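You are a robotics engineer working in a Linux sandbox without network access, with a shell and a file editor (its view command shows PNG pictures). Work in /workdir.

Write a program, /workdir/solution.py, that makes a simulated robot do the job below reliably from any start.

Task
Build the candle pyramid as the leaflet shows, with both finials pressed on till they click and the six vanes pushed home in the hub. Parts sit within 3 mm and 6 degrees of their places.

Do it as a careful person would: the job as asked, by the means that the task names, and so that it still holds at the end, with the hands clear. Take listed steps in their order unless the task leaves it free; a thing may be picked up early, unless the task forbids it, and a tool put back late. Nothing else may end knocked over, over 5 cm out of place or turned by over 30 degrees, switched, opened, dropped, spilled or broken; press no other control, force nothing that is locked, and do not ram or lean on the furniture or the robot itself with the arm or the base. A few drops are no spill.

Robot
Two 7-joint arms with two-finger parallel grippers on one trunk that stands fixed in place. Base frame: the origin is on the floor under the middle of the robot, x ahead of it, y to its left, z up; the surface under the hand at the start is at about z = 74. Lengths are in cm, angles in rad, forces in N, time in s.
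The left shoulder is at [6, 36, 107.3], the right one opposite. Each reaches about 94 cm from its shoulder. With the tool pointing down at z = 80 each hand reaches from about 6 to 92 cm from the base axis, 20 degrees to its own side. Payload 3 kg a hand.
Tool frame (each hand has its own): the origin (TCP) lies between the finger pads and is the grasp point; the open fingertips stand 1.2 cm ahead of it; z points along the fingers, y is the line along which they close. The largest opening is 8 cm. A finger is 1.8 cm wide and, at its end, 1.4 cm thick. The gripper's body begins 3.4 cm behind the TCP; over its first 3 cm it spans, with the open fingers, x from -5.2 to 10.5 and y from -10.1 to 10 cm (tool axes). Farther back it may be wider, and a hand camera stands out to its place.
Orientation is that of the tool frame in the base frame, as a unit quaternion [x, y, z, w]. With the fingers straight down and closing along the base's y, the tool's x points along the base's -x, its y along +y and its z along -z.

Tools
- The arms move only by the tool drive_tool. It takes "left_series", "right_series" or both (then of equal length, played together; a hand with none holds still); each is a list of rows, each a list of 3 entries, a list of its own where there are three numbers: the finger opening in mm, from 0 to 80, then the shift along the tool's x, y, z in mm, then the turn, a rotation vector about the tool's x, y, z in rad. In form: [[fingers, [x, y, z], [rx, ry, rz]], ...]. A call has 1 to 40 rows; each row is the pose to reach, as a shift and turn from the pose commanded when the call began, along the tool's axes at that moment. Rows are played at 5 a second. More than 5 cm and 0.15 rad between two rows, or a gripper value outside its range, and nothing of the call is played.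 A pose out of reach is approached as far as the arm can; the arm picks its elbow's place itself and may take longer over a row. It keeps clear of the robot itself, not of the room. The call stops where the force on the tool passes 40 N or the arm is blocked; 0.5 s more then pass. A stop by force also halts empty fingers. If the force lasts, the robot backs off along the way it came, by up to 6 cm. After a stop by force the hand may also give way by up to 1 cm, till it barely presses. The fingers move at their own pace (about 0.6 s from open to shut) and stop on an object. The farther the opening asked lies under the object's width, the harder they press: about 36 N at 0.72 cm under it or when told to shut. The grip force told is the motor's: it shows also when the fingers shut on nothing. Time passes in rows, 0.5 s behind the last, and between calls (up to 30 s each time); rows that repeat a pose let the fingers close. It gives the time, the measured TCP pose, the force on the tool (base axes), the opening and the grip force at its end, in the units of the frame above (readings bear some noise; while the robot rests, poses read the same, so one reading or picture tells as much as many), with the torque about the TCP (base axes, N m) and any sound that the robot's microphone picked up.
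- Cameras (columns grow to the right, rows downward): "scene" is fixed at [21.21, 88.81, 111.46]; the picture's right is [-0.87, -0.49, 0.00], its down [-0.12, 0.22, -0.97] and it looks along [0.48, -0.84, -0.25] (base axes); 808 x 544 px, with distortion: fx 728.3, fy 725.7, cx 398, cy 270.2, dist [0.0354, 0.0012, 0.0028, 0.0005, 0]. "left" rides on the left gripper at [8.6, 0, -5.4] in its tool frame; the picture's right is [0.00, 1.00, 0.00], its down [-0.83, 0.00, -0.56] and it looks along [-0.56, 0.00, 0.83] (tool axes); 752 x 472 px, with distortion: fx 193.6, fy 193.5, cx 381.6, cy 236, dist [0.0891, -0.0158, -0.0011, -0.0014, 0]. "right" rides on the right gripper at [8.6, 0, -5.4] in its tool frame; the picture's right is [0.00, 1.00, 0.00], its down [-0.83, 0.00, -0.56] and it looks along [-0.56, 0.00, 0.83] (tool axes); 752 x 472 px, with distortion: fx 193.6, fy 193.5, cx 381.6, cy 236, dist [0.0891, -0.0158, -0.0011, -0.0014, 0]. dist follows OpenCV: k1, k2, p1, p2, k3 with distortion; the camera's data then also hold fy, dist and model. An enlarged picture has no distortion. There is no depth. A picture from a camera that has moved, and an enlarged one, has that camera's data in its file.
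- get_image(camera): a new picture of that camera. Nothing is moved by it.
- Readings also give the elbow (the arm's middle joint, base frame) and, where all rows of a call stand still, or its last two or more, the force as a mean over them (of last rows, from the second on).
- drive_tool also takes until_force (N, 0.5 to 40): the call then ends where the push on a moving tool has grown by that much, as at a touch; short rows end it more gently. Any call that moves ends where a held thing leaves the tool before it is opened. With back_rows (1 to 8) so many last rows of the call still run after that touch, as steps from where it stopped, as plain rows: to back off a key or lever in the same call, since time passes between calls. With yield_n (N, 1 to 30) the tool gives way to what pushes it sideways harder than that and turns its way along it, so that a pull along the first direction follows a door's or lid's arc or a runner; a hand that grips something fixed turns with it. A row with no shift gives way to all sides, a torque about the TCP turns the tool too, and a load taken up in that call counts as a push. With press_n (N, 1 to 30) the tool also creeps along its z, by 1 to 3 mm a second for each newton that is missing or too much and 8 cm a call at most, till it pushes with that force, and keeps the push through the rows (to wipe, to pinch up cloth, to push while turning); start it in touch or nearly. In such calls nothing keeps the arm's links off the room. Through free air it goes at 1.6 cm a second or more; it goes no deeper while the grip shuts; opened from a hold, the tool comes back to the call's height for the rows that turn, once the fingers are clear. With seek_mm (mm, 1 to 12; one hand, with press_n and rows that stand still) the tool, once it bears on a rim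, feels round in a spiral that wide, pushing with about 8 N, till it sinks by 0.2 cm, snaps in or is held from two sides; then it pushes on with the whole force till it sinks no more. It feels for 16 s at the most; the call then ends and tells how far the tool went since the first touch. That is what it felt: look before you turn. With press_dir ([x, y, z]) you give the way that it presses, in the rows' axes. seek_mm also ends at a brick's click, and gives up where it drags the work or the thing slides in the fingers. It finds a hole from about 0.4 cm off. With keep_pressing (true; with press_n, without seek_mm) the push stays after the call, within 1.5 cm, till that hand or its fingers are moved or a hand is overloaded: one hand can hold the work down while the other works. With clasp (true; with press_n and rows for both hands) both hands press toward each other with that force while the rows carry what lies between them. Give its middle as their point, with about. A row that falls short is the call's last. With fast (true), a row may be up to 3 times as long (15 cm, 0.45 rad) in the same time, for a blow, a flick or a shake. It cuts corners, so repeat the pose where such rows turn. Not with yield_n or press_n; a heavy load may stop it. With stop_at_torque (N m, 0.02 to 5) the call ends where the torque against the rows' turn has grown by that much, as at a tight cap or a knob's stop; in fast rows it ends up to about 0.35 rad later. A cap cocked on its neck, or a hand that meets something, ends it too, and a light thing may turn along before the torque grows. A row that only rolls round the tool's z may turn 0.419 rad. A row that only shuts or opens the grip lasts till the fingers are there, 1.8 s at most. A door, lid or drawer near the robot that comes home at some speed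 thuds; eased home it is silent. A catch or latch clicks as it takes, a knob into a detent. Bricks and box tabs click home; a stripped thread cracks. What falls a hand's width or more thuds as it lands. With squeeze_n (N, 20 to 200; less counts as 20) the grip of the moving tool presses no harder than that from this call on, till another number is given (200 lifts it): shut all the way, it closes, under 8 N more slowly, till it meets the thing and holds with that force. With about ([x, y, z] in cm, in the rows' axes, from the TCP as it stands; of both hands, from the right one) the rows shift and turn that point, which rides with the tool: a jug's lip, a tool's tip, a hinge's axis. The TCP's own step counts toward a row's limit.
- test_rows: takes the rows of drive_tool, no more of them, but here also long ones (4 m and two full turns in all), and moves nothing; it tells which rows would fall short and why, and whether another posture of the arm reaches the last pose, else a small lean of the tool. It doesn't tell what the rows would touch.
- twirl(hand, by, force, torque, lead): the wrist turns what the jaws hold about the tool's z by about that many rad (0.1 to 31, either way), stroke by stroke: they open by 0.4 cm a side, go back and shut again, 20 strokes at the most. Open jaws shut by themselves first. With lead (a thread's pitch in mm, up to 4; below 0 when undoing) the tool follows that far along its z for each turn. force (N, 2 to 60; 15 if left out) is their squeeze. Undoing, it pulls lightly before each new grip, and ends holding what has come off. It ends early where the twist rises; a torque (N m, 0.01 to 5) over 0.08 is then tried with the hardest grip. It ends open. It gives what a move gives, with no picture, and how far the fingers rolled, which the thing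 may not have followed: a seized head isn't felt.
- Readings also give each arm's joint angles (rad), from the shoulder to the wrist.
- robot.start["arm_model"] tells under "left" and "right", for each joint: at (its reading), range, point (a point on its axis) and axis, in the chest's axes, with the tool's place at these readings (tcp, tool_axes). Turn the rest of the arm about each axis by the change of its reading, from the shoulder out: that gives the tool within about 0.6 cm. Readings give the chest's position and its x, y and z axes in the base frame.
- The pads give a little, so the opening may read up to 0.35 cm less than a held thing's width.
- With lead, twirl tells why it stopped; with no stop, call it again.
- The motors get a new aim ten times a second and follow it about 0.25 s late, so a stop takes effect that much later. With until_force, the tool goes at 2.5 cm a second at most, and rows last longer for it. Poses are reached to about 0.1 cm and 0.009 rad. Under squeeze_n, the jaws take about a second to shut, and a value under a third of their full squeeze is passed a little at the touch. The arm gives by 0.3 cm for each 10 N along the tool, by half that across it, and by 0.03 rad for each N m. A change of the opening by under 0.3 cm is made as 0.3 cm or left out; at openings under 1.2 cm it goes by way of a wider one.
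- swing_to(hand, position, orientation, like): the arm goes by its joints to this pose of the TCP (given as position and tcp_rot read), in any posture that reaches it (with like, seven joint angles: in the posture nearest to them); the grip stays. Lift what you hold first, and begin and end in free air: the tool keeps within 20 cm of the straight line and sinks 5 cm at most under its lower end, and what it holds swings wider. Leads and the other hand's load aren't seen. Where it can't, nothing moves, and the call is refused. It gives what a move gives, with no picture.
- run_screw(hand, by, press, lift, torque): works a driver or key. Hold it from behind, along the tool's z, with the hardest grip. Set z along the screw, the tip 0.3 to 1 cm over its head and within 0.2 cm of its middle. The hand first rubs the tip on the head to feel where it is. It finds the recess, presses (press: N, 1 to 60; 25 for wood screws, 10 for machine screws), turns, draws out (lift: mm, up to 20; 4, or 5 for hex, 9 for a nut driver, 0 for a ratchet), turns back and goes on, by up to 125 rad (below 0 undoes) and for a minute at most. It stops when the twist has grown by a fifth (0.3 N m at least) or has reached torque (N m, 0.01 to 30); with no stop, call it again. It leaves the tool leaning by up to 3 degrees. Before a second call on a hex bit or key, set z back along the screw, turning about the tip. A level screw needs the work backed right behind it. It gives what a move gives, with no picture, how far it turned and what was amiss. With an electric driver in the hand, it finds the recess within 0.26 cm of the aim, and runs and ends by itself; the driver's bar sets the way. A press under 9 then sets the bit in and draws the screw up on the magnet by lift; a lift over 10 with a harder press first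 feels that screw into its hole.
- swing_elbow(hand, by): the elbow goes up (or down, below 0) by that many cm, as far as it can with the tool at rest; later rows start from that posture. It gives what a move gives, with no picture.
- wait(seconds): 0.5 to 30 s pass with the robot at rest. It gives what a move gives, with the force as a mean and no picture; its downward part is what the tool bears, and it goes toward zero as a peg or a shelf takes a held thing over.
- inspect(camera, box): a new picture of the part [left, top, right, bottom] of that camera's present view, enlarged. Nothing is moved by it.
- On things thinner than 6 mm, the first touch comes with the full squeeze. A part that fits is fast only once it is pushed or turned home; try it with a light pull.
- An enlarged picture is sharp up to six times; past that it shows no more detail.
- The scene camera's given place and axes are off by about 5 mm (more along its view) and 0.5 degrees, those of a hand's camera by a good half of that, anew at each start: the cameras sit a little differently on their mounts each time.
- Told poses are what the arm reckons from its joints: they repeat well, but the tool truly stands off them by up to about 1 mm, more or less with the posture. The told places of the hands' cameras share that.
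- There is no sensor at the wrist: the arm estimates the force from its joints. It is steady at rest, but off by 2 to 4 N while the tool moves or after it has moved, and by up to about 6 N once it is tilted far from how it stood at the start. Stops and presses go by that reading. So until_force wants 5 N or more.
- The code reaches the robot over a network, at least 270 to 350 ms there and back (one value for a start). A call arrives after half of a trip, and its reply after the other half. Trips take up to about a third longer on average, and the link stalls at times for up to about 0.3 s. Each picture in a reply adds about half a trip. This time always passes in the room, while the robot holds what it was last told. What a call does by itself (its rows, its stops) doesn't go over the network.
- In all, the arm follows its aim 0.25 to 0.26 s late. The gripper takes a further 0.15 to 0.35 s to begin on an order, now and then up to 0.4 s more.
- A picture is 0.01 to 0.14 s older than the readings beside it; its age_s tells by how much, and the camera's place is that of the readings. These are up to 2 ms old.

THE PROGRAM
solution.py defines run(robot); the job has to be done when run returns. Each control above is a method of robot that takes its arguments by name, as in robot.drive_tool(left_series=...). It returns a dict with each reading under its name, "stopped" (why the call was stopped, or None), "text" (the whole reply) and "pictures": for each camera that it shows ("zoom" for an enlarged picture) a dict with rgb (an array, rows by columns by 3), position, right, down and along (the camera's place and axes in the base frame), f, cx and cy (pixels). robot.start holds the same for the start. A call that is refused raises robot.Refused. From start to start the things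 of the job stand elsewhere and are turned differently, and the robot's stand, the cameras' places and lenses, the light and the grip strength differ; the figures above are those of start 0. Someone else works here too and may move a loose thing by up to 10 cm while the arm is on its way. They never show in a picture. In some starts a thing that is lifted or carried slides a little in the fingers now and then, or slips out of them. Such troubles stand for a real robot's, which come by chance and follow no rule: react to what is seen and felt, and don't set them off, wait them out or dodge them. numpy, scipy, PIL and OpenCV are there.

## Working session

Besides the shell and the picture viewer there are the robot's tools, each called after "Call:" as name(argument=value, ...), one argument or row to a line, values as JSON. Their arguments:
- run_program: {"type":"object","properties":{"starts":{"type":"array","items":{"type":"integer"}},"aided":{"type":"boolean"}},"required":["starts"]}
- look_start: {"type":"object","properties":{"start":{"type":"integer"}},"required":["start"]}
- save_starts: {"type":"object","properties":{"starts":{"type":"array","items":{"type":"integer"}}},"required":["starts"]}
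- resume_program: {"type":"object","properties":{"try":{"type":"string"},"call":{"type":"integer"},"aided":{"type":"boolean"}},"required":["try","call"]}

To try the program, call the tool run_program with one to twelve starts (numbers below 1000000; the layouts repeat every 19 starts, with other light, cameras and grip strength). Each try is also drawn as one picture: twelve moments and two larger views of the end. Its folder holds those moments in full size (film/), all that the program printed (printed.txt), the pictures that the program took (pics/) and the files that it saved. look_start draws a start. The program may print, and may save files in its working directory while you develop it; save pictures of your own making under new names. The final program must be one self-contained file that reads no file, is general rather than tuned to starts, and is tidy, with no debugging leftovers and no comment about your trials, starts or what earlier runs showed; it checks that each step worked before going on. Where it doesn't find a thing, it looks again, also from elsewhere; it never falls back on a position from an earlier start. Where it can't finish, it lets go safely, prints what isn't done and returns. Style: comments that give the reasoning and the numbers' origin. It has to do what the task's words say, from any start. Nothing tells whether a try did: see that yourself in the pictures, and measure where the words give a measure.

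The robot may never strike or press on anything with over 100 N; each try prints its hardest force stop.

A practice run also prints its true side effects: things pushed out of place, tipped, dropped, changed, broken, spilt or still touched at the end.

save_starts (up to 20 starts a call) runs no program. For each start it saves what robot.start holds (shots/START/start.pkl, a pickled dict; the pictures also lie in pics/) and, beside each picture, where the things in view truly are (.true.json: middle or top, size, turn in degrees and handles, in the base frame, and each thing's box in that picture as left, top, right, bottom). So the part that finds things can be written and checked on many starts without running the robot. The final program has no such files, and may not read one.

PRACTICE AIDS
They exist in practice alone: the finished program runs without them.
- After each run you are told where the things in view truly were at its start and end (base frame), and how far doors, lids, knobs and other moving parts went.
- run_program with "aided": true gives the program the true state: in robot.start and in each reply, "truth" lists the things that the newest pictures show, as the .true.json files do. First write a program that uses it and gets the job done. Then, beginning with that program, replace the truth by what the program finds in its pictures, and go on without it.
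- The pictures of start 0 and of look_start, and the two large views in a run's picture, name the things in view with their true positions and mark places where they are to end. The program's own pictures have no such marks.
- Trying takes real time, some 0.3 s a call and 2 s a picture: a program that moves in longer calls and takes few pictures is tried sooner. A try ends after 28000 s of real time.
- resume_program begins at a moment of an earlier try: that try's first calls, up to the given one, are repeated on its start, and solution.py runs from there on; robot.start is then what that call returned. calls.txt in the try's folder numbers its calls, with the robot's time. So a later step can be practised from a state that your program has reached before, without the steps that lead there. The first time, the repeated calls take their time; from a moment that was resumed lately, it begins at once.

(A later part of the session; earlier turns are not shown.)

```bash
cd /workdir; cat src/f_arm.py src/g_robot.py
```

```text
# ---------------------------------------------------------------- the arms' reach and bulk

# Link lengths and joint ranges are those of robot.start["arm_model"]; the left arm counts its
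# twisting joints the other way round.
SHOULDER = {hand: np.array([6, 36 * SIDE[hand], 107.3]) for hand in HANDS}
UPPER_ARM, FOREARM, WRIST = np.array([(8.25, 0, 31.6), (-8.25, 0, 38.4), (-8.8, 0, 20.7)])
SIGNS = {"left": np.array([-1, 1, -1, 1, -1, 1, -1]), "right": np.ones(7)}
LOWEST = np.array([-2.86, -1.727, -2.86, 0.105, -2.86, -0.575, -3.647])
HIGHEST = np.array([2.86, 1.727, 2.86, 3.036, 2.86, 3.124, 2.076])


def bend(a):
    c, s, o = np.cos(a), np.sin(a), 0 * a
    return np.stack([c, o, s, o, o + 1, o, -s, o, c], -1).reshape(np.shape(a) + (3, 3))


def twist(a):
    c, s, o = np.cos(a), np.sin(a), 0 * a
    return np.stack([c, -s, o, s, c, o, o, o, o + 1], -1).reshape(np.shape(a) + (3, 3))


def chain(hand, joints):
    """Elbow, wrist, and the tool's place and axes, for joint angles (rad)."""
    q = np.moveaxis(joints * SIGNS[hand], -1, 0)
    axes = twist(q[0]) @ bend(q[1]) @ twist(q[2])
    elbow = SHOULDER[hand] + axes @ UPPER_ARM
    axes = axes @ bend(q[3])
    wrist = elbow + axes @ FOREARM
    axes = axes @ twist(q[4]) @ bend(q[5])
    return elbow, wrist, wrist + axes @ WRIST, axes @ twist(q[6])


def postures(hand, tool):
    """Joint angles that reach a pose: the last joint is tried in steps, the others follow from it."""
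    q7 = np.linspace(LOWEST[6], HIGHEST[6], 240) * SIGNS[hand][6]
    axes6 = tool[:3, :3] @ twist(-q7)
    reach = tool[:3, 3] - SHOULDER[hand] - axes6 @ WRIST
    a, b, found = norm(UPPER_ARM), norm(FOREARM), []
    with np.errstate(invalid="ignore"):  # what is out of reach becomes NaN, and drops out below
        q4 = np.arccos((norm(reach) ** 2 - a * a - b * b) / (2 * a * b)) + np.radians(angle(UPPER_ARM, FOREARM))
        reach4, reach6 = bend(-q4) @ UPPER_ARM + FOREARM, np.einsum("nji,nj->ni", axes6, reach)
        either_way = np.arccos(reach4[:, 2] / np.hypot(reach6[:, 0], reach6[:, 2]))
    for way in (1, -1):
        q6 = (np.arctan2(-reach6[:, 0], reach6[:, 2]) + way * either_way + 1.5) % (2 * np.pi) - 1.5
        axes5 = axes6 @ bend(-q6)
        reach5 = np.einsum("nji,nj->ni", axes5, reach) / reach4[:, :1]
        q5 = np.arctan2(-reach5[:, 1], reach5[:, 0])
        axes3 = axes5 @ twist(-q5) @ bend(-q4)
        for s in (1, -1):
            q1 = np.arctan2(s * axes3[:, 1, 2], s * axes3[:, 0, 2])
            q3 = np.arctan2(s * axes3[:, 2, 1], -s * axes3[:, 2, 0])
            found.append(np.c_[q1, s * np.arccos(axes3[:, 2, 2].clip(-1, 1)), q3, q4, q5, q6, q7])
    joints = np.vstack(found) * SIGNS[hand]
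    return joints[((joints > LOWEST + 0.06) & (joints < HIGHEST - 0.06)).all(1)]


def strain(hand, joints):
    """How awkward postures are: a low or stretched elbow, twisted links, joints near their ends."""
    ends = np.minimum(joints - LOWEST, HIGHEST - joints)
    return (0.12 * (140 - chain(hand, joints)[0][..., 2]) + 0.4 * abs(joints[..., [0, 2, 4]]).sum(-1)
            + 30 * ((0.45 - ends).clip(0) ** 2).sum(-1) + 30 * (0.9 - joints[..., 3]).clip(0) ** 2)


def nearest(hand, tool, joints, within=np.inf):
    """The posture for a pose that is next to the given one, if there is one within so many rad."""
    found = postures(hand, tool)
    apart = norm(found - joints)
    return found[apart.argmin()] if len(found) and apart.min() < within else None


def segment_distance(points, start, end):
    share = ((points - start) @ (end - start) / max(norm(end - start) ** 2, 1e-9)).clip(0, 1)
    return norm(points - start - share[:, None] * (end - start))


def limbs(hand, joints):
    """Upper arm, forearm and wrist as (start, end, radius)."""
    elbow, wrist, place, axes = chain(hand, joints)
    return [(SHOULDER[hand], elbow, 8), (elbow, wrist, 7), (wrist, place - 20.7 * axes[:, 2], 5.5)]


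class Gripper:
    """A hand as boxes with rounded edges, measured in side views from the other hand."""

    # Ranges along the tool's x, y and z, and the radius added all round.
    FINGER = np.array([(-0.9, 0.9, 0, 1.45, -0.55, 1.2, 0), (-1.05, 1.05, 0.8, 2.1, -1.4, -0.55, 0),
                       (-1.05, 1.05, 0.9, 2.65, -3.4, -1.4, 0)])
    BODY = np.array([(-2.1, 2.1, -10.1, 10.1, -6, -3.35, 0), (-5.2, -2, -2, 2, -7.8, -4, 0),
                     (-2.7, 2.7, -9.6, 9.6, -14.5, -6.5, 0.5), (0, 0, 0, 0, -22, -13, 4.6),
                     (3, 7, 0, 0, -9, -7.2, 0.7), (9.2, 9.2, 0, 0, -6.3, -6.3, 2)])
    WANTED = np.r_[[0.12] * 6, 0.3, 0.3, 0.5, 0.7, 0.4, 0.4]  # least room round each box

    def __init__(self, pose, gap):
        finger = self.FINGER + (0, 0, gap / 2, gap / 2, 0, 0, 0)
        boxes = np.vstack([finger, finger * (1, 1, -1, -1, 1, 1, 1), self.BODY])
        self.pose, self.radii = pose, boxes[:, 6]
        self.centres = (boxes[:, 0:6:2] + boxes[:, 1:6:2]) / 2
        self.halves = abs(boxes[:, 0:6:2] - self.centres)

    def room(self, points):
        """By how much the nearest point is farther off than wanted."""
        local = apply(inverse(self.pose), points)
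        local = local[(abs(local - (3, 0, -12)) < (13, 15, 19)).all(1)]
        outside = abs(local[:, None] - self.centres) - self.halves
        distance = norm(outside.clip(0)) + outside.max(-1).clip(None, 0)
        return (distance - self.radii - self.WANTED).min(initial=5)

    def room_along(self, direction):
        """The least coordinate along a direction that the hand takes up, with the room it wants."""
        extent = self.halves @ abs(direction @ self.pose[:3, :3]) + self.radii + self.WANTED
        return (apply(self.pose, self.centres) @ direction - extent).min()

    def hides(self, points, eye):
        """Which points the fingers or the palm hide."""
        points, eye = (apply(inverse(self.pose), p) for p in (points, eye))
        ray = (eye - points + 1e-9)[:, None]
        a, b = ((self.centres[:8] + s * self.halves[:8] - points[:, None]) / ray for s in (1, -1))
        return (np.minimum(a, b).max(2).clip(0) < np.maximum(a, b).min(2).clip(None, 1)).any(1)

    @property
    def skin(self):
        points = []
        for centre, half, radius in zip(self.centres, self.halves, self.radii):
            grid = np.array(list(itertools.product(
                *(np.linspace(-h, h, int(2.5 * h) + 2) for h in half + radius))))
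            grid = grid[np.isclose(abs(grid), half + radius).any(1)]
            core = grid.clip(-half, half)
            points.append(centre + core + radius * unit(grid - core))
        return apply(self.pose, np.vstack(points))


def arm_skin(hand, joints):
    ball = unit([p for p in itertools.product(range(-2, 3), repeat=3) if max(map(abs, p)) == 2])
    return np.vstack([centre + radius * ball for start, end, radius in limbs(hand, joints)
                      for centre in np.linspace(start, end, 9)])


class Obstacles:
    """What an arm has to keep clear of: points on things, the table, and the walls at its edges."""

    SILL = 6.5  # a window sill juts out this far from the wall on the right

    def __init__(self, points, table):
        self.points = np.vstack([np.zeros((1, 3))] + points)
        self.coarse = self.points[thinned(self.points, 1.5)]
        self.planes = [(Z, TABLE), (-X, -table[1, 0]), (Y, table[0, 1] + self.SILL)]
        self.tree = cKDTree(self.points)

    def hand_room(self, tool, gap):
        gripper = Gripper(tool, gap)
        near = self.points[norm(self.points - apply(tool, -8 * Z)) < 20]
        return min(gripper.room(near), *(gripper.room_along(n) - d for n, d in self.planes))

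    def arm_room(self, hand, joints):
        """Like hand_room; an arm wants 1.5 cm, as its elbow wanders a little by itself."""
        room = []
        for start, end, radius in limbs(hand, joints):
            room.append(segment_distance(self.coarse, start, end).min() - radius)
            room += [end @ n - d - radius for n, d in self.planes]
        return min(room) - 1.5

    def load_room(self, skin):
        return min(self.tree.query(skin[::len(skin) // 250 + 1], distance_upper_bound=6)[0].min(),
                   *((skin @ n).min() - d for n, d in self.planes))

    def posture(self, hand, tool, also=()):
        """(cost, joints) of the easiest free posture for a pose; it has to lead on to these others."""
        found = postures(hand, tool)
        if len(found):
            found = found[np.argsort(strain(hand, found))]
            found = found[thinned(found, 0.25)][:8]
        best = np.inf, None
        for joints in found:
            cost = strain(hand, joints)
            if cost > best[0]:
                break
            onward = [nearest(hand, pose, joints, 0.9) for pose in also]
            if all(q is not None for q in onward):
                room = self.arm_room(hand, joints)
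                cost = max(strain(hand, q) for q in onward + [joints]) + max(4 - room, 0)
                if room > 0 and cost < best[0]:
                    best = cost, joints
        return best


# ---------------------------------------------------------------- moving and looking

# A hand's camera in the tool frame, as the task gives it.
MOUNT = frame((8.6, 0, -5.4), np.c_[Y, unit((-0.8275, 0, -0.5615)), unit((-0.5615, 0, 0.8275))])
PICTURE = np.array([752, 472])

# Edges of a finger that its camera sees well (y from the pad's face), measured in enlarged pictures.
FINGER_LINES = np.array([
    (0.835, 0.947, 0.89, 0.835, 0.947, -0.36), (0.835, 1.442, 0.84, 0.835, 1.442, -0.31),
    (0.835, 0.15, 1.05, 0.835, 1.1, 1.05), (0.7, 0.803, -0.51, -0.75, 0.803, -0.51),
    (-0.835, 0.1, -0.51, -0.835, 0.6, -0.51), (0.94, 1.578, -0.66, 0.94, 2.444, -1.96),
    (0.94, 2.555, -2.26, 0.94, 2.555, -2.96), (-0.99, 0.884, -0.61, -0.99, 1.436, -1.66)]).reshape(-1, 2, 3)
OPEN_FINGERS = Model("fingers", "white", [], [
    (line, unit((1, 0, -0.6))) for line in
    [*(FINGER_LINES + 3.995 * Y), *(FINGER_LINES + 3.995 * Y) * (1, -1, 1),
     np.array([(1.35, -5, -3.345), (1.35, 5, -3.345)])]], spacing=0.04, period=360)


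def straight(start, end, step):
    """Poses along a straight way, at most step (cm) and 0.13 rad apart, without the first."""
    six = difference(start, end)
    count = int(max(norm(six[:3]) / step, norm(six[3:]) / 0.13)) + 1
    return [start @ motion(six * (i + 1) / count) for i in range(count)]


def parking(hand):
    """High up in front of the shoulder: out of the other arm's way, and clear of the wall."""
    return shift(36, 34 * SIDE[hand], TABLE + 34) @ DOWN


class Arms:
    """The robot, what it holds, and the things that it knows of."""

    def __init__(self, robot):
        self.robot, self.readings = robot, dict(robot.start)
        self.lens = robot.start["pictures"]
        self.opening = {hand: 8.0 for hand in HANDS}
        self.mount = {hand: MOUNT for hand in HANDS}
        self.reckoned = {hand: self.told(hand) for hand in HANDS}
        self.load = {}  # hand: (thing, its pose in the tool frame)
        self.things = []
        self.table = np.array([(20, -57), (94, 57)], float)  # a cautious guess, till it is seen

    # ---- readings

    def call(self, name, **arguments):
        reply = getattr(self.robot, name)(**arguments)
        self.readings.update(reply)
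        for hand in HANDS:
            # A reading scatters by 0.05 cm and 0.2 degrees, more than a short move errs by. So the
            # pose is reckoned from the last picture and the moves since, unless the reading says no.
            if norm(difference(self.reckoned[hand], self.told(hand)) * (1, 1, 1, 15, 15, 15)) > 0.24:
                self.reckoned[hand] = self.told(hand)
        self.follow()
        return reply

    def follow(self):
        for hand, (thing, grasp) in self.load.items():
            self.put(thing, self.tool(hand) @ grasp)

    def put(self, thing, pose):
        """Gives a thing a new pose; what is fitted to it goes along."""
        change = pose @ inverse(thing.pose)
        thing.pose = pose
        for other in self.things:
            if other.seat is thing:
                self.put(other, change @ other.pose)

    def told(self, hand):
        axes = Rotation.from_quat(self.readings[hand + "_tcp_rot"]).as_matrix()
        return frame(self.readings[hand + "_position"], axes)

    def tool(self, hand):
        return self.reckoned[hand]

    def force(self, hand):
        return np.array(self.readings[hand + "_ft_force"])

    def joints(self, hand):
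        return np.array(self.readings[hand + "_joint angles"])

    def gap(self, hand):
        return self.readings[hand + "_finger_gap"]

    def gripper(self, hand):
        return Gripper(self.tool(hand), self.gap(hand))

    def bulk(self, hand):
        return [self.gripper(hand).skin, arm_skin(hand, self.joints(hand))]

    def obstacles(self, without=(), more=()):
        return Obstacles([thing.skin for thing in self.things if thing not in without] + list(more), self.table)

    # ---- short moves

    def drive(self, hand, poses, **options):
        """Plays poses as rows; gives the reply of the last call."""
        for first in range(0, len(poses), 40):
            steps = [difference(self.tool(hand), pose) for pose in poses[first:first + 40]]
            rows = [[10 * self.opening[hand], (10 * s[:3]).tolist(), s[3:].tolist()] for s in steps]
            self.reckoned[hand] = poses[first:first + 40][-1]
            reply = self.call("drive_tool", **{hand + "_series": rows}, **options)
            if reply["stopped"] or "press_n" in options:
                self.reckoned[hand] = self.told(hand)
                self.follow()
                break
        return reply

    def move(self, hand, pose, step=3.0, **options):
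        """A straight move through free air; it takes a second go if the arm began under load."""
        for _ in range(2):
            stopped = self.drive(hand, straight(self.tool(hand), pose, step), **options)["stopped"]
            if norm(difference(self.tool(hand), pose)[:3]) < 0.5:
                return
            if stopped:
                break
        raise Trouble(f"the {hand} hand fell short: {stopped or 'out of reach'}")

    def fingers(self, hand, opening, **options):
        self.opening[hand] = float(np.clip(opening, 0, 8))
        self.drive(hand, [self.tool(hand)] * 3, **options)

    # ---- long moves

    def travel(self, hand, goal, posture=None):
        """Takes the tool to a pose: up as far as needed, across by the joints, and down."""
        thing, grasp = self.load.get(hand, (None, None))
        obstacles = self.obstacles([thing], self.bulk(OTHER[hand]))
        start, joints, gap = self.tool(hand), self.joints(hand), self.gap(hand)
        posture = obstacles.posture(hand, goal)[1] if posture is None else posture
        if posture is None:
            raise Trouble(f"the {hand} hand has no posture for {goal[:3, 3].round()}")

        def room(tool):
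            load = obstacles.load_room(apply(tool @ grasp, thing.model.skin)) if thing else np.inf
            return min(obstacles.hand_room(tool, gap), load - 0.15)

        def ladder(pose, at):
            """Ever higher poses over one, drawn in a little toward the shoulder, with their postures."""
            inward, least, rungs = unit((SHOULDER[hand] - pose[:3, 3]) * (1, 1, 0)), min(room(pose), 0), []
            for slope in (0, 0.4, 1):
                q = at
                for height in range(0, 27, 2):
                    tool = frame(height * (Z + slope * inward)) @ pose
                    q = nearest(hand, tool, q, 0.6) if height else q
                    if q is None or room(tool) < least - 0.05:
                        break
                    if height % 4 == 0 and (height or not slope) and room(tool) > 1.5:
                        rungs.append((height * (1 + slope), tool, q))
            return rungs

        line = straight(start, goal, 1)
        if len(line) < 9 and nearest(hand, goal, joints, 0.6) is not None and norm(posture - joints) < 0.9 \
                and min(map(room, line)) > min(room(start), room(goal), 0.3) - 0.05:
            return self.move(hand, goal)
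        ways = sorted(itertools.product(ladder(start, joints), ladder(goal, posture)),
                      key=lambda way: way[0][0] + way[1][0])
        homely = obstacles.posture(hand, parking(hand) @ shift(x=-6))[1]
        for between in [[]] + [[homely]] * (homely is not None):
            for (up, first, q1), (down, _, q2) in ways:
                stops = [q1] + between + [q2]
                path = np.vstack([np.linspace(a, b, int(abs(a - b).max() / 0.07) + 2)
                                  for a, b in zip(stops, stops[1:])])
                if all(room(frame(*chain(hand, q)[2:])) > 1.4 and obstacles.arm_room(hand, q) > 0
                       for q in path[np.argsort(np.arange(len(path)) % 5, kind="stable")]):
                    if up:
                        self.move(hand, first)
                    for stop in stops[1:]:
                        self.sweep(hand, stop)
                    return self.move(hand, goal) if down else None
        raise Trouble(f"the {hand} arm has no free way to {goal[:3, 3].round()}")

    def sweep(self, hand, joints, halvings=2):
        """Goes straight by the joints, in pieces that keep within what swing_to allows."""
        path = np.linspace(self.joints(hand), joints, 21)
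        places, axes = chain(hand, path)[2:]
        sag = places[[0, -1], 2].min() - places[:, 2].min()
        if not halvings or sag < 4 and segment_distance(places, places[0], places[-1]).max() < 17:
            try:
                reply = self.call("swing_to", hand=hand, position=places[-1].tolist(), like=joints.tolist(),
                                  orientation=Rotation.from_matrix(axes[-1]).as_quat().tolist())
            except self.robot.Refused:
                if not halvings:
                    return self.drive(hand, [frame(*pose) for pose in zip(places, axes)])
            else:
                if norm(self.tool(hand)[:3, 3] - places[-1]) > 1:
                    raise Trouble(f"the {hand} arm was stopped on its way ({reply['stopped']})")
                return None
        self.sweep(hand, path[10], halvings - 1)
        return self.sweep(hand, joints, halvings - 1)

    def park(self, hand):
        if norm(difference(self.tool(hand), parking(hand))) > 1:
            self.travel(hand, parking(hand))

    # ---- pictures

    def picture(self, hand, box):
        picture = self.robot.inspect(camera=hand, box=[int(edge) for edge in box])["pictures"]["zoom"]
        left, _, right = np.linalg.svd(np.c_[picture["right"], picture["down"], picture["along"]])
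        tool = frame(picture["position"], left @ right) @ inverse(MOUNT)
        note("drift", difference(self.reckoned[hand], tool))
        self.reckoned[hand] = tool
        self.follow()
        return View(picture, tool @ self.mount[hand])

    def close_view(self, hand, points):
        """An enlarged picture that just takes in these points."""
        lens = self.lens[hand]
        local = apply(inverse(self.tool(hand) @ self.mount[hand]), points)
        rays = local[:, :2] / local[:, 2:].clip(1)
        rays *= 1 + 0.07 * norm(rays)[:, None].clip(0, 1.3) ** 2  # the lens's distortion, roughly
        pixels = (lens["f"] * rays + (lens["cx"], lens["cy"])).clip(0, PICTURE)
        size = PICTURE * np.clip(((np.ptp(pixels, axis=0) + 16) / PICTURE).max(), 1 / 6, 1)
        corner = ((pixels.min(0) + pixels.max(0) - size) / 2).clip(0, PICTURE - size)
        return self.picture(hand, np.r_[corner, corner + size])

    def wide_view(self, hand):
        view = self.picture(hand, np.r_[0, 0, PICTURE])
        mask, gripper = np.zeros(view.blind.shape, np.uint8), self.gripper(hand)
        for centre, half in zip(gripper.centres[:7], gripper.halves[:7] + 0.1):
            corners = apply(gripper.pose, centre + half * np.array(list(itertools.product((1, -1), repeat=3))))
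            cv2.fillConvexPoly(mask, cv2.convexHull(view.project(corners)[0].clip(-2e4, 2e4).astype(np.int32)), 1)
        view.blind = (mask > 0) | silhouette(view, self.gripper(OTHER[hand]).skin, 0.8)
        return view

    def calibrate(self, hand):
        """Finds how the camera really sits, from the open fingers; gives the share of edges that fit."""
        self.fingers(hand, 8)
        views = [self.picture(hand, (left, 285, left + 200, 411)) for left in (170, 393)]
        for view in views:
            view.pose, view.eye = MOUNT, MOUNT[:3, 3]
        fingers = Thing(OPEN_FINGERS, np.eye(4))
        slide(fingers, views, (0.9, 0.7, 0.9), 0.1)
        share = fit(fingers, views, [0.5] * 6, 0.2)
        self.mount[hand] = inverse(fingers.pose) @ MOUNT
        return share
```

```bash
cd /workdir; cat src/h_plan.py
```

```text
# ---------------------------------------------------------------- choosing grasps

# Points of each part that the middle of the pads may take, the best first. They lie on straight
# stretches, where a pad touches along a line and the part cannot swivel.
HOLDS = {
    BASE: [cup + 3.45 * Z for cup in CUPS],
    TURNTABLE: [14.2 * Z, 11 * Z, 6.4 * Z],
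    TREE: [2.3 * Z, 3.65 * Z],
    CANDLE: [4 * Z, 3.1 * Z],
    POST: [11.2 * Z, 4.6 * Z],
    CROSSBAR: [x * X + 1.05 * Z for x in (2.8, -2.8, 1.4, -1.4)],  # the spindle comes up at 0
    FINIAL: [1.1 * Z, 1.4 * Z],
    HUB: [1.35 * Z, 1.8 * Z],
    VANE: [5.55 * X + 0.4 * Z],  # between the rails that it lies on, and clear of their floor
}
PAD = 0.3  # the middle of the pads lies this far ahead of the TCP
SPARE = 0.35  # each finger opens this far beyond the part
APPROACH = 5  # a grasp begins this far back along the fingers, where the camera sees the part well


class Place:
    """Where a part is to go: a pose on its seat (or in the room), and how deep it slides in."""

    def __init__(self, model, seat, local, depth=0.0, turns=None):
        self.model, self.seat, self.local, self.depth = model, seat, local, depth
        self.out = X if model is VANE and seat else np.linalg.solve(local[:3, :3], Z)  # in the part's axes
        turns = range(0, 360, model.period or 20) if turns is None else turns
        self.turns = [turn(self.out, a) for a in turns]  # all of these look alike, or will do

    @property
    def pose(self):
        return self.seat.pose @ self.local if self.seat else self.local

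    def above(self, height, turned=np.eye(4)):
        """The part's pose when it has this far still to go."""
        return self.pose @ turned @ frame(height * self.out)


def span(model, grip):
    """The width of a part between the pads."""
    x, y, z = apply(inverse(grip), model.points).T
    between = (abs(x) < 0.85) & (abs(z - PAD) < 0.85) & (abs(y) < 3.2)
    return 2 * abs(y[between]).max(initial=0)


def grips(model):
    """(cost, hold, tilt): the tool is at hold @ turn about z @ tilt in the part's frame.

    A positive pitch leans the hand with its camera on top. A part that lies on the table may have
    to be taken nearer to the fingertips.
    """
    if model is VANE:  # the hand has to lean away from the one that holds the hub
        return [(cost, HOLDS[VANE][0], turn(Y, pitch) @ DOWN @ shift(z=-PAD))
                for cost, pitch in ((0, -30), (1, -25), (3, 45))]
    found = []
    for (rank, hold), pitch, aside in itertools.product(
            enumerate(HOLDS[model]), np.arange(-90, 91, 7.5), (0, 0.35, 0.6)):
        if (abs(pitch) > 40 or not (aside or pitch % 15)) and (model is not BASE or abs(pitch) < 40):
            tilt = shift(x=aside * np.sign(pitch)) @ turn(Y, pitch) @ DOWN @ shift(z=-PAD)
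            cost = abs(pitch) / 25 + 4 * aside + (0 if model is BASE else rank / 2)
            found.append((cost, hold, tilt))
    return sorted(found, key=lambda grip: grip[0])


def spins(part, hold):
    """The turns about its z at which the fingers can close on a part."""
    if part.model is BASE:  # closing toward its middle, the pads bear its weight squarely
        return [bearing(hold) + 90, bearing(hold) - 90]
    if not part.model.round:
        return [0, 180]
    return range(0, 360, 20)


def way_out(part):
    """A part leaves a rack along its own axis, and anything else straight up."""
    return part.pose[:3, 2] if part.pose[2, 2] > 0.99 else Z


class Planner:
    """Weighs the ways to take one part and to bring it to its place."""

    def __init__(self, arms, part, place, helper=()):
        """helper are points on the other arm, if that is to hold the seat."""
        self.part, self.place = part, place
        self.others = arms.obstacles([part], helper)
        self.everything = arms.obstacles()
        self.known = {}

    def ease(self, hand, tool, onward, room):
        """(cost, posture) for a pose that the hand fits at with this much room."""
        key = hand, (tool.round(1) + 0).tobytes()
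            self.known[key] = self.others.posture(hand, tool, onward)
        cost, joints = self.known[key]
        return cost + 4 * max(0.6 - room, 0), joints

    def taking(self, grip):
        """(tool, the poses before and after it, room for the hand)."""
        tool, gap = self.part.pose @ grip, span(self.part.model, grip) + 2 * SPARE
        onward = [tool @ shift(z=-APPROACH), frame(2.5 * way_out(self.part)) @ tool]
        room = self.everything.hand_room(tool, gap)
        if room > 0:
            room = min(room, *(self.everything.hand_room(tool @ shift(z=-z), gap) for z in (1.5, 3, 5)),
                       self.others.hand_room(onward[1], gap - 2 * SPARE))
        return tool, onward, room

    def placing(self, grip, turned):
        tool, gap = self.place.above(0, turned) @ grip, span(self.part.model, grip)
        key = (tool.round(1) + 0).tobytes()
            hovers = [self.place.above(h, turned) @ grip for h in np.linspace(0, self.place.depth + 2, 4)[1:]]
            room = self.others.hand_room(tool, gap + 2 * SPARE)
            if room > 0:
                room = min(room, *(self.others.hand_room(hover, gap) for hover in hovers),
                           *(self.others.hand_room(tool @ shift(z=-z), gap + 2 * SPARE) for z in (2, 4)))
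            self.known[key] = tool, [hovers[-1], tool @ shift(z=-4)], room

    def best_turn(self, hand, grip):
        """(cost, turn, posture) of the easiest way to place the part with this grip."""
        best = np.inf, None, None
        for turned in self.place.turns:
            tool, onward, room = self.placing(grip, turned)
            if room > 0:
                cost, joints = self.ease(hand, tool, onward, room)
                if cost < best[0]:
                    best = cost, turned, joints
        return best

    def best_grip(self, hands=HANDS):
        """(cost, hand, grip, posture at the part); the cost is infinite if there is none."""
        part, best = self.part, (np.inf, None, None, None)
        hands = [hand for hand in hands if norm(part.middle - SHOULDER[hand]) < 100]
        for cost, hold, tilt in grips(part.model):
            if cost + 4 > best[0]:  # two easy postures cost about 4 together
                break
            for spun in spins(part, hold):
                grip = frame(hold) @ turn(Z, spun) @ tilt
                tool, onward, room = self.taking(grip)
                for hand in hands if room > 0 else ():
                    there = self.best_turn(hand, grip)[0]
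                    if cost + there + 2 < best[0]:
                        here, joints = self.ease(hand, tool, onward, room)
                        if cost + here + there < best[0]:
                            best = cost + here + there, hand, grip, joints
        return best


def levelled(thing):
    """The same pose of a round thing, turned about its axis so that its y is level."""
    if not thing.model.round or thing.model.period or thing.pose[2, 2] > 0.999:
        return thing.pose
    return thing.pose @ turn(Z, bearing(thing.pose[2, :2]))


def building_site(arms, base):
    """(cost, place) of the best spot for the base: near both hands, with room for them all round."""
    points = arms.obstacles([base]).points
    spots = np.array([base.pose[:2, 3], *itertools.product(range(40, 63), range(-16, 17))], float)
    # A hand that takes a part needs some 8 cm beside it, and more if the part is tall.
    room = cKDTree(points[:, :2]).query(spots)[0] - 9.6
    room = np.minimum(room, spots[:, 0] - arms.table[0, 0] - 11)
    cost = (norm(spots - (50, 0)) / 6) ** 2 + ((8 - room).clip(0) / 2.5) ** 2
    cost[1:] += 3 + 100 * (room[1:] < 1.5)  # moving it is worth it only for a clear gain
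    return None if cost.argmin() == 0 else spots[cost.argmin()]


def free_spots(arms, part):
    """Spots on the table where a part can wait, the best first."""
    spots = np.array(list(itertools.product(range(36, 72, 2), range(-40, 41, 2))), float)
    room = cKDTree(arms.obstacles([part]).points[:, :2]).query(spots)[0] - part.model.radius / 2
    room = np.minimum(room, spots[:, 0] - arms.table[0, 0] - 6)
    cost = norm(spots - (50, 18 * np.sign(part.middle[1]))) / 6 + (11 - room).clip(0)
    order = np.argsort(cost)[:(room > 4).sum()]
    return spots[order[thinned(spots[order], 12)][:3]]


def hub_grip(slot):
    """The pads take the hub from both sides of a slot, between its neighbours, and lean away from it."""
    return turn(Z, bearing(slot[:3, 0])) @ shift(z=2.35) @ turn(Y, -25) @ DOWN @ shift(z=-PAD)


def steadying(arms, hub, places, vane):
    """(cost, hand, place, turn): which hand holds the hub, and how it turns which slot to the other."""
    helper = max(HANDS, key=lambda hand: norm(SHOULDER[hand] - vane.middle))
    obstacles, before, best = arms.obstacles([hub]), hub.pose, (np.inf, None, None, None)
    for way in (-90, -70, -110, -50, -130, -30, -150):
        turns = [(way * SIDE[helper] - bearing(place.pose[:3, 0]) + 180) % 360 - 180 for place in places]
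        by, place = min(zip(turns, places), key=lambda pair: abs(pair[0]))
        tools = [before @ turn(Z, by * share) @ hub_grip(place.local) for share in (0, 0.5, 1)]
        cost, middle = obstacles.posture(helper, tools[1], [tools[0], tools[2]])
        if cost + 2 < best[0]:
            arms.put(hub, before @ turn(Z, by))
            bulk = [Gripper(tools[2], 2 * HUB_RADIUS).skin, arm_skin(helper, nearest(helper, tools[2], middle))]
            cost += Planner(arms, vane, place, bulk).best_grip([OTHER[helper]])[0] + abs(by) / 100
            arms.put(hub, before)
            if cost < best[0]:
                best = cost, helper, place, by
    return best
```

```bash
cd /workdir; cat src/i_job.py; cat devtail.py; cat tmp/pl.py; cat mkres.py
```

```text
# ---------------------------------------------------------------- the job

# Poses (x, y, height over the table, turn) from which one hand sees its half of the table.
OUTLOOKS = [(40, 28, 31, 0), (55, 10, 31, 55), (68, 28, 30, 0), (60, 32, 31, -70), (58, 18, 31, -175)]

# For each part: how far up (a vane: out) its origin sits on its seat, how deep it slides in, and
# the push it gets. Push fits take up to 25 N; the others only need to be felt to touch.
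FITS = {
    TURNTABLE: (1.3, 1.6, 6), TREE: (2.03, 0.9, 6), CANDLE: (2.4, 1.4, 6), POST: (1.1, 1.3, 8),
    CROSSBAR: (12.9, 5.1, 8), FINIAL: (13.1, 1.0, 28), HUB: (15.25, 1.45, 10), VANE: (-1.44, 1.44, 14),
}
GIVE = 0.03  # cm that the arm gives for each newton along the tool, and half that across it


def on(seat, model, spot=np.eye(4)):
    level, depth, _ = FITS[model]
    return Place(model, seat, spot @ frame(level * (X if model is VANE else Z)), depth)


class Builder(Arms):
    """Takes the parts one by one, and checks each step by sight and touch."""

    helper = None  # the hand that holds the hub

    # ---- finding things

    def wide_views(self, hand):
        self.park(OTHER[hand])
        views = []
        for x, y, height, yaw in OUTLOOKS:
            self.travel(hand, shift(x, y * SIDE[hand], TABLE + height) @ turn(Z, yaw * SIDE[hand]) @ DOWN)
            views.append(self.wide_view(hand))
        table = table_chroma(views)
        for view in views:
            view.colours = classify(view, table)
        return views

    def survey(self):
        """Looks over the whole table, forgets loose things that have gone, and finds what lacks."""
        votes = Votes([view for hand in HANDS for view in self.wide_views(hand)])
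        self.table = votes.table
        for thing in [thing for model in KIT for thing in self.loose(model)]:
            seen = Thing(thing.model, thing.pose)
            if merit(seen, votes, self.things, thing) < 0.42 or norm(seen.middle - thing.middle) > 1:
                self.things.remove(thing)
        find_all(votes, self.things)

    def loose(self, model):
        return [thing for thing in self.things if thing.model is model and not thing.seat]

    def riders(self, seat):
        return [thing for thing in self.things if thing.seat is seat]

    def screens(self, *seen):
        """All that may stand in front of these things in a picture."""
        return [thing for thing in self.things if thing not in seen] + [self.gripper(hand) for hand in HANDS]

    def look_at(self, hand, part):
        """Measures a part from close by; False if it is not where it was."""
        corners = np.array(list(itertools.product((-1, 1), repeat=3)))
        views = [self.close_view(hand, (part.skin[::7, None] + corners).reshape(-1, 3))]
        screens, best = self.screens(part), (0.47, None)
        # One picture tells little of depth, so height and tilt are let go only if that fits better.
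        for spread in (0.5, 0.5, 0.06, 0.7, 0.7, 5), (0.5, 0.5, 0.4, 6, 6, 5):
            seen = Thing(part.model, part.pose)
            slide(seen, views, (0.9, 0.9, 0), 0.15, screens)
            share = fit(seen, views, spread, 0.35, screens, frame(seen.middle))
            note("look", part, views, seen, share)
            if share > best[0] + 0.08:
                best = share, seen.pose
            if share > 0.87:
                break
        if best[1] is not None:
            self.put(part, best[1])
        return best[1] is not None

    def measure_load(self, hand, views):
        """Measures how a part sits in the fingers; gives the share of its edges that fit."""
        part, tool = self.check_load(hand), self.tool(hand)
        screens, pads = self.screens(part), tool @ shift(z=PAD)
        seen = Thing(part.model, part.pose)
        share = fit(seen, views, (0.15, 0.03, 0.15, 1, 4, 1), 0.2, screens, pads)
        if share < 0.75:  # it may have slid or swivelled between the pads
            rival, steps = Thing(part.model, part.pose), np.arange(-1, 1.01, 0.2)
            scan(rival, views, [pads @ shift(x, 0, z) @ turn(Y, a) @ inverse(pads) @ part.pose
                                for x in steps for z in steps for a in range(-24, 25, 3)], 0.2, screens)
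            rival_share = fit(rival, views, (0.3, 0.03, 0.3, 1, 6, 1), 0.3, screens, pads)
            if rival_share > share + 0.08:
                seen, share = rival, rival_share
        note("load", part, views, seen, share, pads)
        if share > 0.45:
            self.load[hand] = part, inverse(tool) @ seen.pose
            self.follow()
        return share

    def check_load(self, hand):
        part = self.load[hand][0]
        if self.gap(hand) < 0.2:  # the thinnest hold, the spindle, is 0.6 wide
            self.things.remove(self.load.pop(hand)[0])
            raise Trouble(f"the {part.model.name} has slipped out of the fingers")
        return part

    def measure_seat(self, seat, views, riders=()):
        """Measures a piece of the pyramid; only the base can slide, and the others lean or turn."""
        seen, screens = united(seat, riders), self.screens(seat, *riders)
        spread = {BASE: (0.3, 0.3, 0.08, 0.2, 0.2, 2), TURNTABLE: (0.08, 0.08, 0.06, 1, 1, 10),
                  HUB: (0.2, 0.2, 0.1, 1, 1, 5)}.get(seat.model, (0.08, 0.08, 0.06, 0.7, 0.7, 0.1))
        share = fit(seen, views, spread, 0.35, screens)
        note("seat", seat, views, seen, share)
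        if share < 0.5:
            raise Trouble(f"the {seat.model.name} is not where it was")
        self.put(seat, seen.pose)

    # ---- taking and fitting

    def take(self, hand, part, grip, posture):
        width = span(part.model, grip)
        if not self.helper:
            self.park(OTHER[hand])
        self.fingers(hand, width + 2 * SPARE)
        ready = part.pose @ grip @ shift(z=-APPROACH)
        self.travel(hand, ready, nearest(hand, ready, posture))
        if not self.look_at(hand, part):
            self.things.remove(part)
            raise Trouble(f"the {part.model.name} is not where it was")
        self.close_on(hand, part.pose @ grip, width, FITS.get(part.model, (0, 0, 30))[2] > 12)
        self.load[hand] = part, inverse(self.tool(hand)) @ part.pose
        self.move(hand, frame(2.5 * way_out(part)) @ self.tool(hand), 1)
        views = [self.close_view(hand, part.skin)]
        if part.model in (TURNTABLE, HUB):
            spin(part, views)
            self.load[hand] = part, inverse(self.tool(hand)) @ part.pose
        self.measure_load(hand, views)

    def close_on(self, hand, tool, width, firmly):
        self.move(hand, tool @ shift(z=-2))
        self.move(hand, tool, 0.7, until_force=10)
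        self.fingers(hand, 0, squeeze_n=200 if firmly else 35)
        note("gap", self.gap(hand), width, self.readings[hand + "_finger_force"])
        if not width - 0.45 < self.gap(hand) < width + 0.15:  # the pads give by up to 0.35
            raise Trouble(f"the fingers shut to {self.gap(hand):.2f} cm instead of {width:.2f}")

    def holding(self, hand, pose):
        """The tool's pose that gives the part in its fingers this pose."""
        return pose @ inverse(self.load[hand][1])

    def aim(self, hand, place, turned, height):
        """Brings the part to this height over its place, by pictures that show both."""
        part, seat = self.load[hand][0], place.seat
        for _ in range(7):
            near = seat.skin[norm(seat.skin - place.pose[:3, 3]) < (20 if seat.model is BASE else 9)]
            views = [self.close_view(hand, np.vstack([part.skin[part.model.skin[:, 0] < 6], near]))]
            self.measure_seat(seat, views, self.riders(seat) if part.model is TREE else ())
            self.measure_load(hand, views)
            miss = difference(part.pose, place.above(height, turned))
            note("miss", miss)
            aside = miss[:3] - (miss[:3] @ place.out) * place.out
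            if norm(aside) < (0.04 if part.model is VANE else 0.07) and norm(miss[:3]) < 0.3 and norm(miss[3:]) < 0.03:
                break
            self.move(hand, self.holding(hand, place.above(height, turned)), 1.5)

    def push(self, hand, place, **options):
        """Presses the part toward its place, and lets the arm spring back; gives what is left to go."""
        part, tool, before = self.load[hand][0], self.tool(hand), self.force(hand)
        out, force = place.pose[:3, :3] @ place.out, FITS[part.model][2]
        reply = self.drive(hand, [tool] * (12 if force > 12 else 7), press_n=force,
                           press_dir=(-out @ tool[:3, :3]).tolist(), **options)
        note("push", self.shortfall(place, part), reply)
        for _ in range(3):
            left = self.force(hand) @ out
            if left < 6:
                break
            self.drive(hand, [frame(left * GIVE * out) @ self.tool(hand)] * 2)
            note("relax", self.shortfall(place, part), self.readings)
        return self.shortfall(place, part)

    def shortfall(self, place, part):
        return apply(inverse(place.pose), part.pose[:3, 3]) @ place.out

    def bring(self, hand, place):
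        part, grasp = self.load[hand]
        planner = Planner(self, part, place, self.bulk(self.helper) if self.helper else ())
        _, turned, posture = planner.best_turn(hand, inverse(grasp))
        if turned is None:
            raise Trouble(f"the {part.model.name} cannot be placed as it is held")
        hover = self.holding(hand, place.above(place.depth + 2, turned))
        self.travel(hand, hover, nearest(hand, hover, posture))
        self.check_load(hand)
        if place.seat:
            self.insert(hand, place, turned)
        else:
            self.measure_load(hand, [self.close_view(hand, part.skin)])
            goal = self.holding(hand, place.above(-0.08, turned))
            self.drive(hand, straight(self.tool(hand), goal, 0.25), until_force=6)
        self.let_go(hand)
        if not self.look_at(hand, part):
            self.things.remove(part)
            raise Trouble(f"the {part.model.name} has not stayed where it was put")
        note("rest", difference(place.above(0, turned), part.pose))
        part.seat = place.seat
        if part.model is VANE:
            part.pose = place.pose

    def insert(self, hand, place, turned):
        part = self.load[hand][0]
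        for attempt in range(3):
            self.aim(hand, place, turned, place.depth + (0.25 if part.model is VANE else 0.4))
            goal = self.holding(hand, place.above(0, turned))
            reply = self.drive(hand, straight(self.tool(hand), goal, 0.25), until_force=8)
            note("down", self.shortfall(place, part), reply)
            on_rim = self.shortfall(place, part) > place.depth - 0.4
            if self.push(hand, place, **({"seek_mm": 3} if on_rim else {})) < 0.5:
                return
            self.move(hand, self.holding(hand, place.above(place.depth + 1, turned)), 1)
        raise Trouble(f"the {part.model.name} does not go in")

    def let_go(self, hand):
        self.load.pop(hand, None)
        self.fingers(hand, self.gap(hand) + 2 * SPARE + 0.1)
        self.move(hand, self.tool(hand) @ shift(z=-4), 1.5)

    def occupant(self, place):
        for thing in self.riders(place.seat):
            if thing.model is place.model and norm(thing.pose[:3, 3] - place.pose[:3, 3]) < 0.5:
                return thing
        return None

    def carry(self, parts, place, hands=HANDS):
        """Brings the first of these parts that a hand can bring; False if there is none."""
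        for part in parts:
            part.pose = levelled(part)
            planner = Planner(self, part, place, self.bulk(self.helper) if self.helper else ())
            cost, hand, grip, posture = planner.best_grip(hands)
            note("plan", part, cost, hand, grip)
            if hand:
                self.take(hand, part, grip, posture)
                self.bring(hand, place)
                return True
        return False

    def fill(self, place):
        if not self.occupant(place) and not self.carry(self.loose(place.model), place):
            raise Trouble(f"no hand can bring the {place.model.name} to its place")
        return self.occupant(place)

    # ---- the fan

    def turn_hub(self, hub, degrees):
        start, centre, axis = self.tool(self.helper), hub.pose[:3, 3], hub.pose[:3, 2]
        turns = [about(centre, turn(axis, a)) for a in np.linspace(0, degrees, int(abs(degrees) / 5) + 2)[1:]]
        reply = self.drive(self.helper, [step @ start for step in turns])
        note("turn", degrees, difference(self.tool(self.helper), turns[-1] @ start), reply)
        self.put(hub, self.tool(self.helper) @ inverse(start) @ hub.pose)

    def fit_vane(self, hub):
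        vane = min(self.loose(VANE), key=lambda vane: norm(vane.middle - hub.middle))
        empty = [place for place in (on(hub, VANE, slot) for slot in SLOTS) if not self.occupant(place)]
        cost, helper, place, degrees = steadying(self, hub, empty, vane)
        if helper is None:
            raise Trouble("no way for two hands to fit the next vane")
        grip = hub_grip(place.local)
        note("plan", hub, cost, helper, grip)
        self.park(OTHER[helper])
        self.fingers(helper, 2 * (HUB_RADIUS + SPARE))
        ready = hub.pose @ grip @ shift(z=-3)
        self.travel(helper, ready)
        riders = self.riders(hub)
        self.measure_seat(hub, [self.close_view(helper, united(hub, riders).skin)], riders)
        self.close_on(helper, hub.pose @ grip, 2 * HUB_RADIUS, True)
        self.helper = helper
        self.turn_hub(hub, degrees)
        views = [self.close_view(helper, united(hub, riders).skin)]
        self.measure_seat(hub, views)
        for rider in riders:
            seen = Thing(VANE, rider.pose)
            share = fit(seen, views, (0.4, 0.02, 0.02, 1, 2, 2), 0.4, self.screens(rider), rider.pose)
            note("depth", share, difference(rider.pose, seen.pose))
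        if not self.carry([vane], place, [OTHER[helper]]):
            raise Trouble("no way to bring the vane")
        self.move(OTHER[helper], frame(6 * unit(place.pose[:3, 0] + Z)) @ self.tool(OTHER[helper]))
        self.helper = None
        self.let_go(helper)

    def build(self):
        if not self.things:
            for hand in HANDS:
                self.park(hand)
                note("calibrate", self.calibrate(hand))
            self.survey()
            site = building_site(self, self.loose(BASE)[0])
            if site is not None:
                self.carry(self.loose(BASE), Place(BASE, None, shift(*site, TABLE), turns=range(0, 360, 20)))
        base = self.loose(BASE)[0]
        turntable = self.fill(on(base, TURNTABLE, turn(Z, 90)))
        for hole in TREE_HOLES:
            self.fill(on(turntable, TREE, frame(hole)))
        for cup in CUPS:
            self.fill(on(base, CANDLE, frame(cup)))
        posts = [self.fill(on(base, POST, frame(hole))) for hole in POST_HOLES]
        self.fill(on(base, CROSSBAR))
        for post in posts:
            self.fill(on(post, FINIAL))
        hub = self.fill(on(turntable, HUB, turn(Z, 30)))
        while len(self.riders(hub)) < 6:
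            self.fit_vane(hub)
        for hand in HANDS:
            self.park(hand)


def run(robot):
    builder = Builder(robot)
    try:
        builder.build()
    except Trouble as trouble:
        print("Not done:", trouble)


import pickle as _pk, time as _tm, traceback as _tb
np.set_printoptions(precision=2, suppress=True, linewidth=220)
_B = []; _N = [0]; _LOG = open("dev.txt", "w"); _T0 = _tm.time()
_i0 = Arms.__init__
def _init(self, robot): _i0(self, robot); _B.append(self); self.ncalls = 0
Arms.__init__ = _init
def _state(b):
    ix = lambda t: b.things.index(t) if t in b.things else None
    return dict(things=[(t.model.name, t.pose, ix(t.seat)) for t in b.things], table=b.table, mount=b.mount, reckoned=b.reckoned, opening=b.opening,
                load={h: (ix(t), g) for h, (t, g) in b.load.items()}, readings={k: v for k, v in b.readings.items() if k not in ("pictures", "truth")})
def note(kind, *a):
    if kind == "drift": return
    b = _B[-1]; out = []
    if kind in ("look", "load", "seat"):
        part, views, seen, share = a[:4]; _N[0] += 1
        ref = a[4] if len(a) > 4 else frame(part.pose[:3, 3])
        d = motion(np.zeros(6)); ch = inverse(ref) @ seen.pose @ inverse(part.pose) @ ref; d = difference(np.eye(4), ch)
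        out = [f"#{_N[0]}", part.model.name, f"{share:.2f}", d[:3], np.degrees(d[3:]).round(1)]
        v = views[0]; im = v.rgb[..., ::-1].copy()
        P, n, uv, c = v.match(seen, 0.06, [s for s in b.screens() if s is not part and (getattr(s, 'seat', None) is not part or seen.model is part.model)])
        for q in np.round(v.project(apply(seen.pose, P))[0]).astype(int): cv2.circle(im, (int(q[0]), int(q[1])), 1, (0, 255, 0), -1)
        cv2.putText(im, f"{_N[0]} {kind} {part.model.name} {share:.2f}", (5, 25), 0, .8, (0, 0, 255), 2)
        cv2.imwrite(f"o{_N[0]:03d}.jpg", im)
        _pk.dump(dict(kind=kind, state=_state(b), part=(part.model.name, part.pose), seen=seen.pose,
                      views=[dict(jpg=cv2.imencode(".png", v.rgb)[1], f=v.f, cx=v.centre[0], cy=v.centre[1], pose=v.pose) for v in views]), open(f"o{_N[0]:03d}.pkl", "wb"))
    elif kind == "plan":
        part, cost, hand, grip = a
        out = [part.model.name, part.middle.round(1), f"{cost:.1f}", hand] + ([] if grip is None else [grip[:3, 3], f"pitch {np.degrees(np.arctan2(grip[2,0], -grip[2,2])):.0f}"])
        _pk.dump(_state(b), open(f"state_{b.readings['time']:.1f}.pkl", "wb"))
    else:
        for x in a:
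            if isinstance(x, dict):
                extra = [l[:90] for l in x["text"].split("\n") if l and not l.startswith(("left_", "right_", "chest", "time", "left joints", "right joints", "stops so far"))]
                out += [x["stopped"] and x["stopped"][:75], np.array(x["left_ft_force"]).round(), np.array(x["right_ft_force"]).round(), *extra]
            elif isinstance(x, np.ndarray) and x.shape == (6,): out += [x[:3], np.degrees(x[3:]).round(1)]
            elif isinstance(x, float): out.append(f"{x:.2f}")
            else: out.append(x)
    print(f"{b.readings['time']:.0f}", kind, *out, file=_LOG, flush=True)
_c0 = Arms.call
def _call(self, name, **k):
    try: r = _c0(self, name, **k)
    except self.robot.Refused as e: note("REFUSED", name, str(e)[:120]); raise
    if "press_n" not in k and (r["stopped"] or max(norm(np.array(r[h + "_ft_force"])) for h in HANDS) > 13):
        note("STOP" if r["stopped"] else "FORCE", name, "<".join(f.name for f in _tb.extract_stack()[-2:-6:-1]), r)
    return r
Arms.call = _call
_run = run
def run(robot):
    try: _run(robot)
    except Exception: print(_tb.format_exc()[-900:])
    note("end", _tm.time() - _T0, _tm.process_time()); _pk.dump(_state(_B[-1]), open("state_end.pkl", "wb"))
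import sys; sys.path.insert(0,'/workdir')
from dev import *
import dev
dev.note=lambda *a:None
M={m.name:m for m in list(KIT)+list(FIXTURES)}
class R: pass
def world(s):
    r=R(); r.start=pickle.load(open(f'shots/{s}/start.pkl','rb')); b=Builder(r)
    W,b.table=pickle.load(open(f'tmp/world{s}.pkl','rb')); b.things=[Thing(M[n],p) for n,p in W]; return b
def dry(s,stop=None):
    b=world(s); out=[]; t0=time.time()
    def fill(place):
        for part in sorted(b.loose(place.model),key=lambda p:norm(p.middle-place.pose[:3,3])):
            part.pose=levelled(part); P=Planner(b,part,place); cost,hand,grip,q=P.best_grip()
            if hand: break
        if stop and hand is None and part.model is stop: raise Trouble(b,part,place)
        if hand is None: out.append(f'!!{part.model.name}{part.middle[:2].round()}'+(str(round(bearing(place.pose[:3,0]))) if part.model is VANE else '')); turned=np.eye(4)
        else:
            turned=P.best_turn(hand,grip)[1]; pitch=np.degrees(np.arctan2(grip[2,0],-grip[2,2]))
            out.append(f'{part.model.name[:2]}{hand[0].upper()}{cost:.0f}'+(f'/{pitch:.0f}' if abs(pitch)>1 and round(pitch)!=-30 else ''))
        b.put(part,place.above(0,turned)); part.seat=place.seat; return part
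    base=b.loose(BASE)[0]; site=building_site(b,base)
    if site is not None: fill(Place(BASE,None,shift(*site,TABLE),turns=range(0,360,20)))
    tt=fill(on(base,TURNTABLE,turn(Z,90)))
    for h in TREE_HOLES: fill(on(tt,TREE,frame(h)))
    for c in CUPS: fill(on(base,CANDLE,frame(c)))
    posts=[fill(on(base,POST,frame(h))) for h in POST_HOLES]; fill(on(base,CROSSBAR))
    for p in posts: fill(on(p,FINIAL))
    hub=fill(on(tt,HUB,turn(Z,30)))
    for sl in SLOTS: fill(on(hub,VANE,sl))
    print(s,f'{time.time()-t0:.0f}s',base.pose[:2,3].round(),' '.join(out),flush=True)
if __name__=='__main__':
  for s in map(int,sys.argv[1:]): dry(s)
# python3 mkres.py RUN TIME -> tmp/res.py (state restore) and prints the call number
import sys,pickle,base64,glob
d='runs/'+sys.argv[1]; f=min(glob.glob(d+'/state_*.pkl'),key=lambda f:abs(pickle.load(open(f,'rb'))['readings']['time']-float(sys.argv[2])))
st=pickle.load(open(f,'rb')); t=st['readings']['time']
calls=[l.split() for l in open(d+'/calls.txt') if l[0].isdigit()]
n=[c for c in calls if float(c[1])<=t+.06 and c[3]!='inspect'][-1]
lens={h:{k:v for k,v in pickle.load(open('shots/0/start.pkl','rb'))['pictures'][h].items() if k!='rgb'} for h in('left','right')}
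open('tmp/res.py','w').write(f"""
import base64 as _b64
_ST=_pk.loads(_b64.b64decode({base64.b64encode(pickle.dumps((st,lens)))!r}))
_i1=Arms.__init__
def _init2(self,robot):
    _i1(self,robot); st,lens=_ST; M={{m.name:m for m in list(KIT)+list(FIXTURES)}}
    self.lens=lens; self.things=[Thing(M[n],p) for n,p,_ in st['things']]
    for t,(_,_,i) in zip(self.things,st['things']): t.seat=None if i is None else self.things[i]
    self.table,self.mount,self.opening=st['table'],st['mount'],st['opening']
    self.readings={{**st['readings'],**self.readings}}
Arms.__init__=_init2
""")
print(f,n)
```

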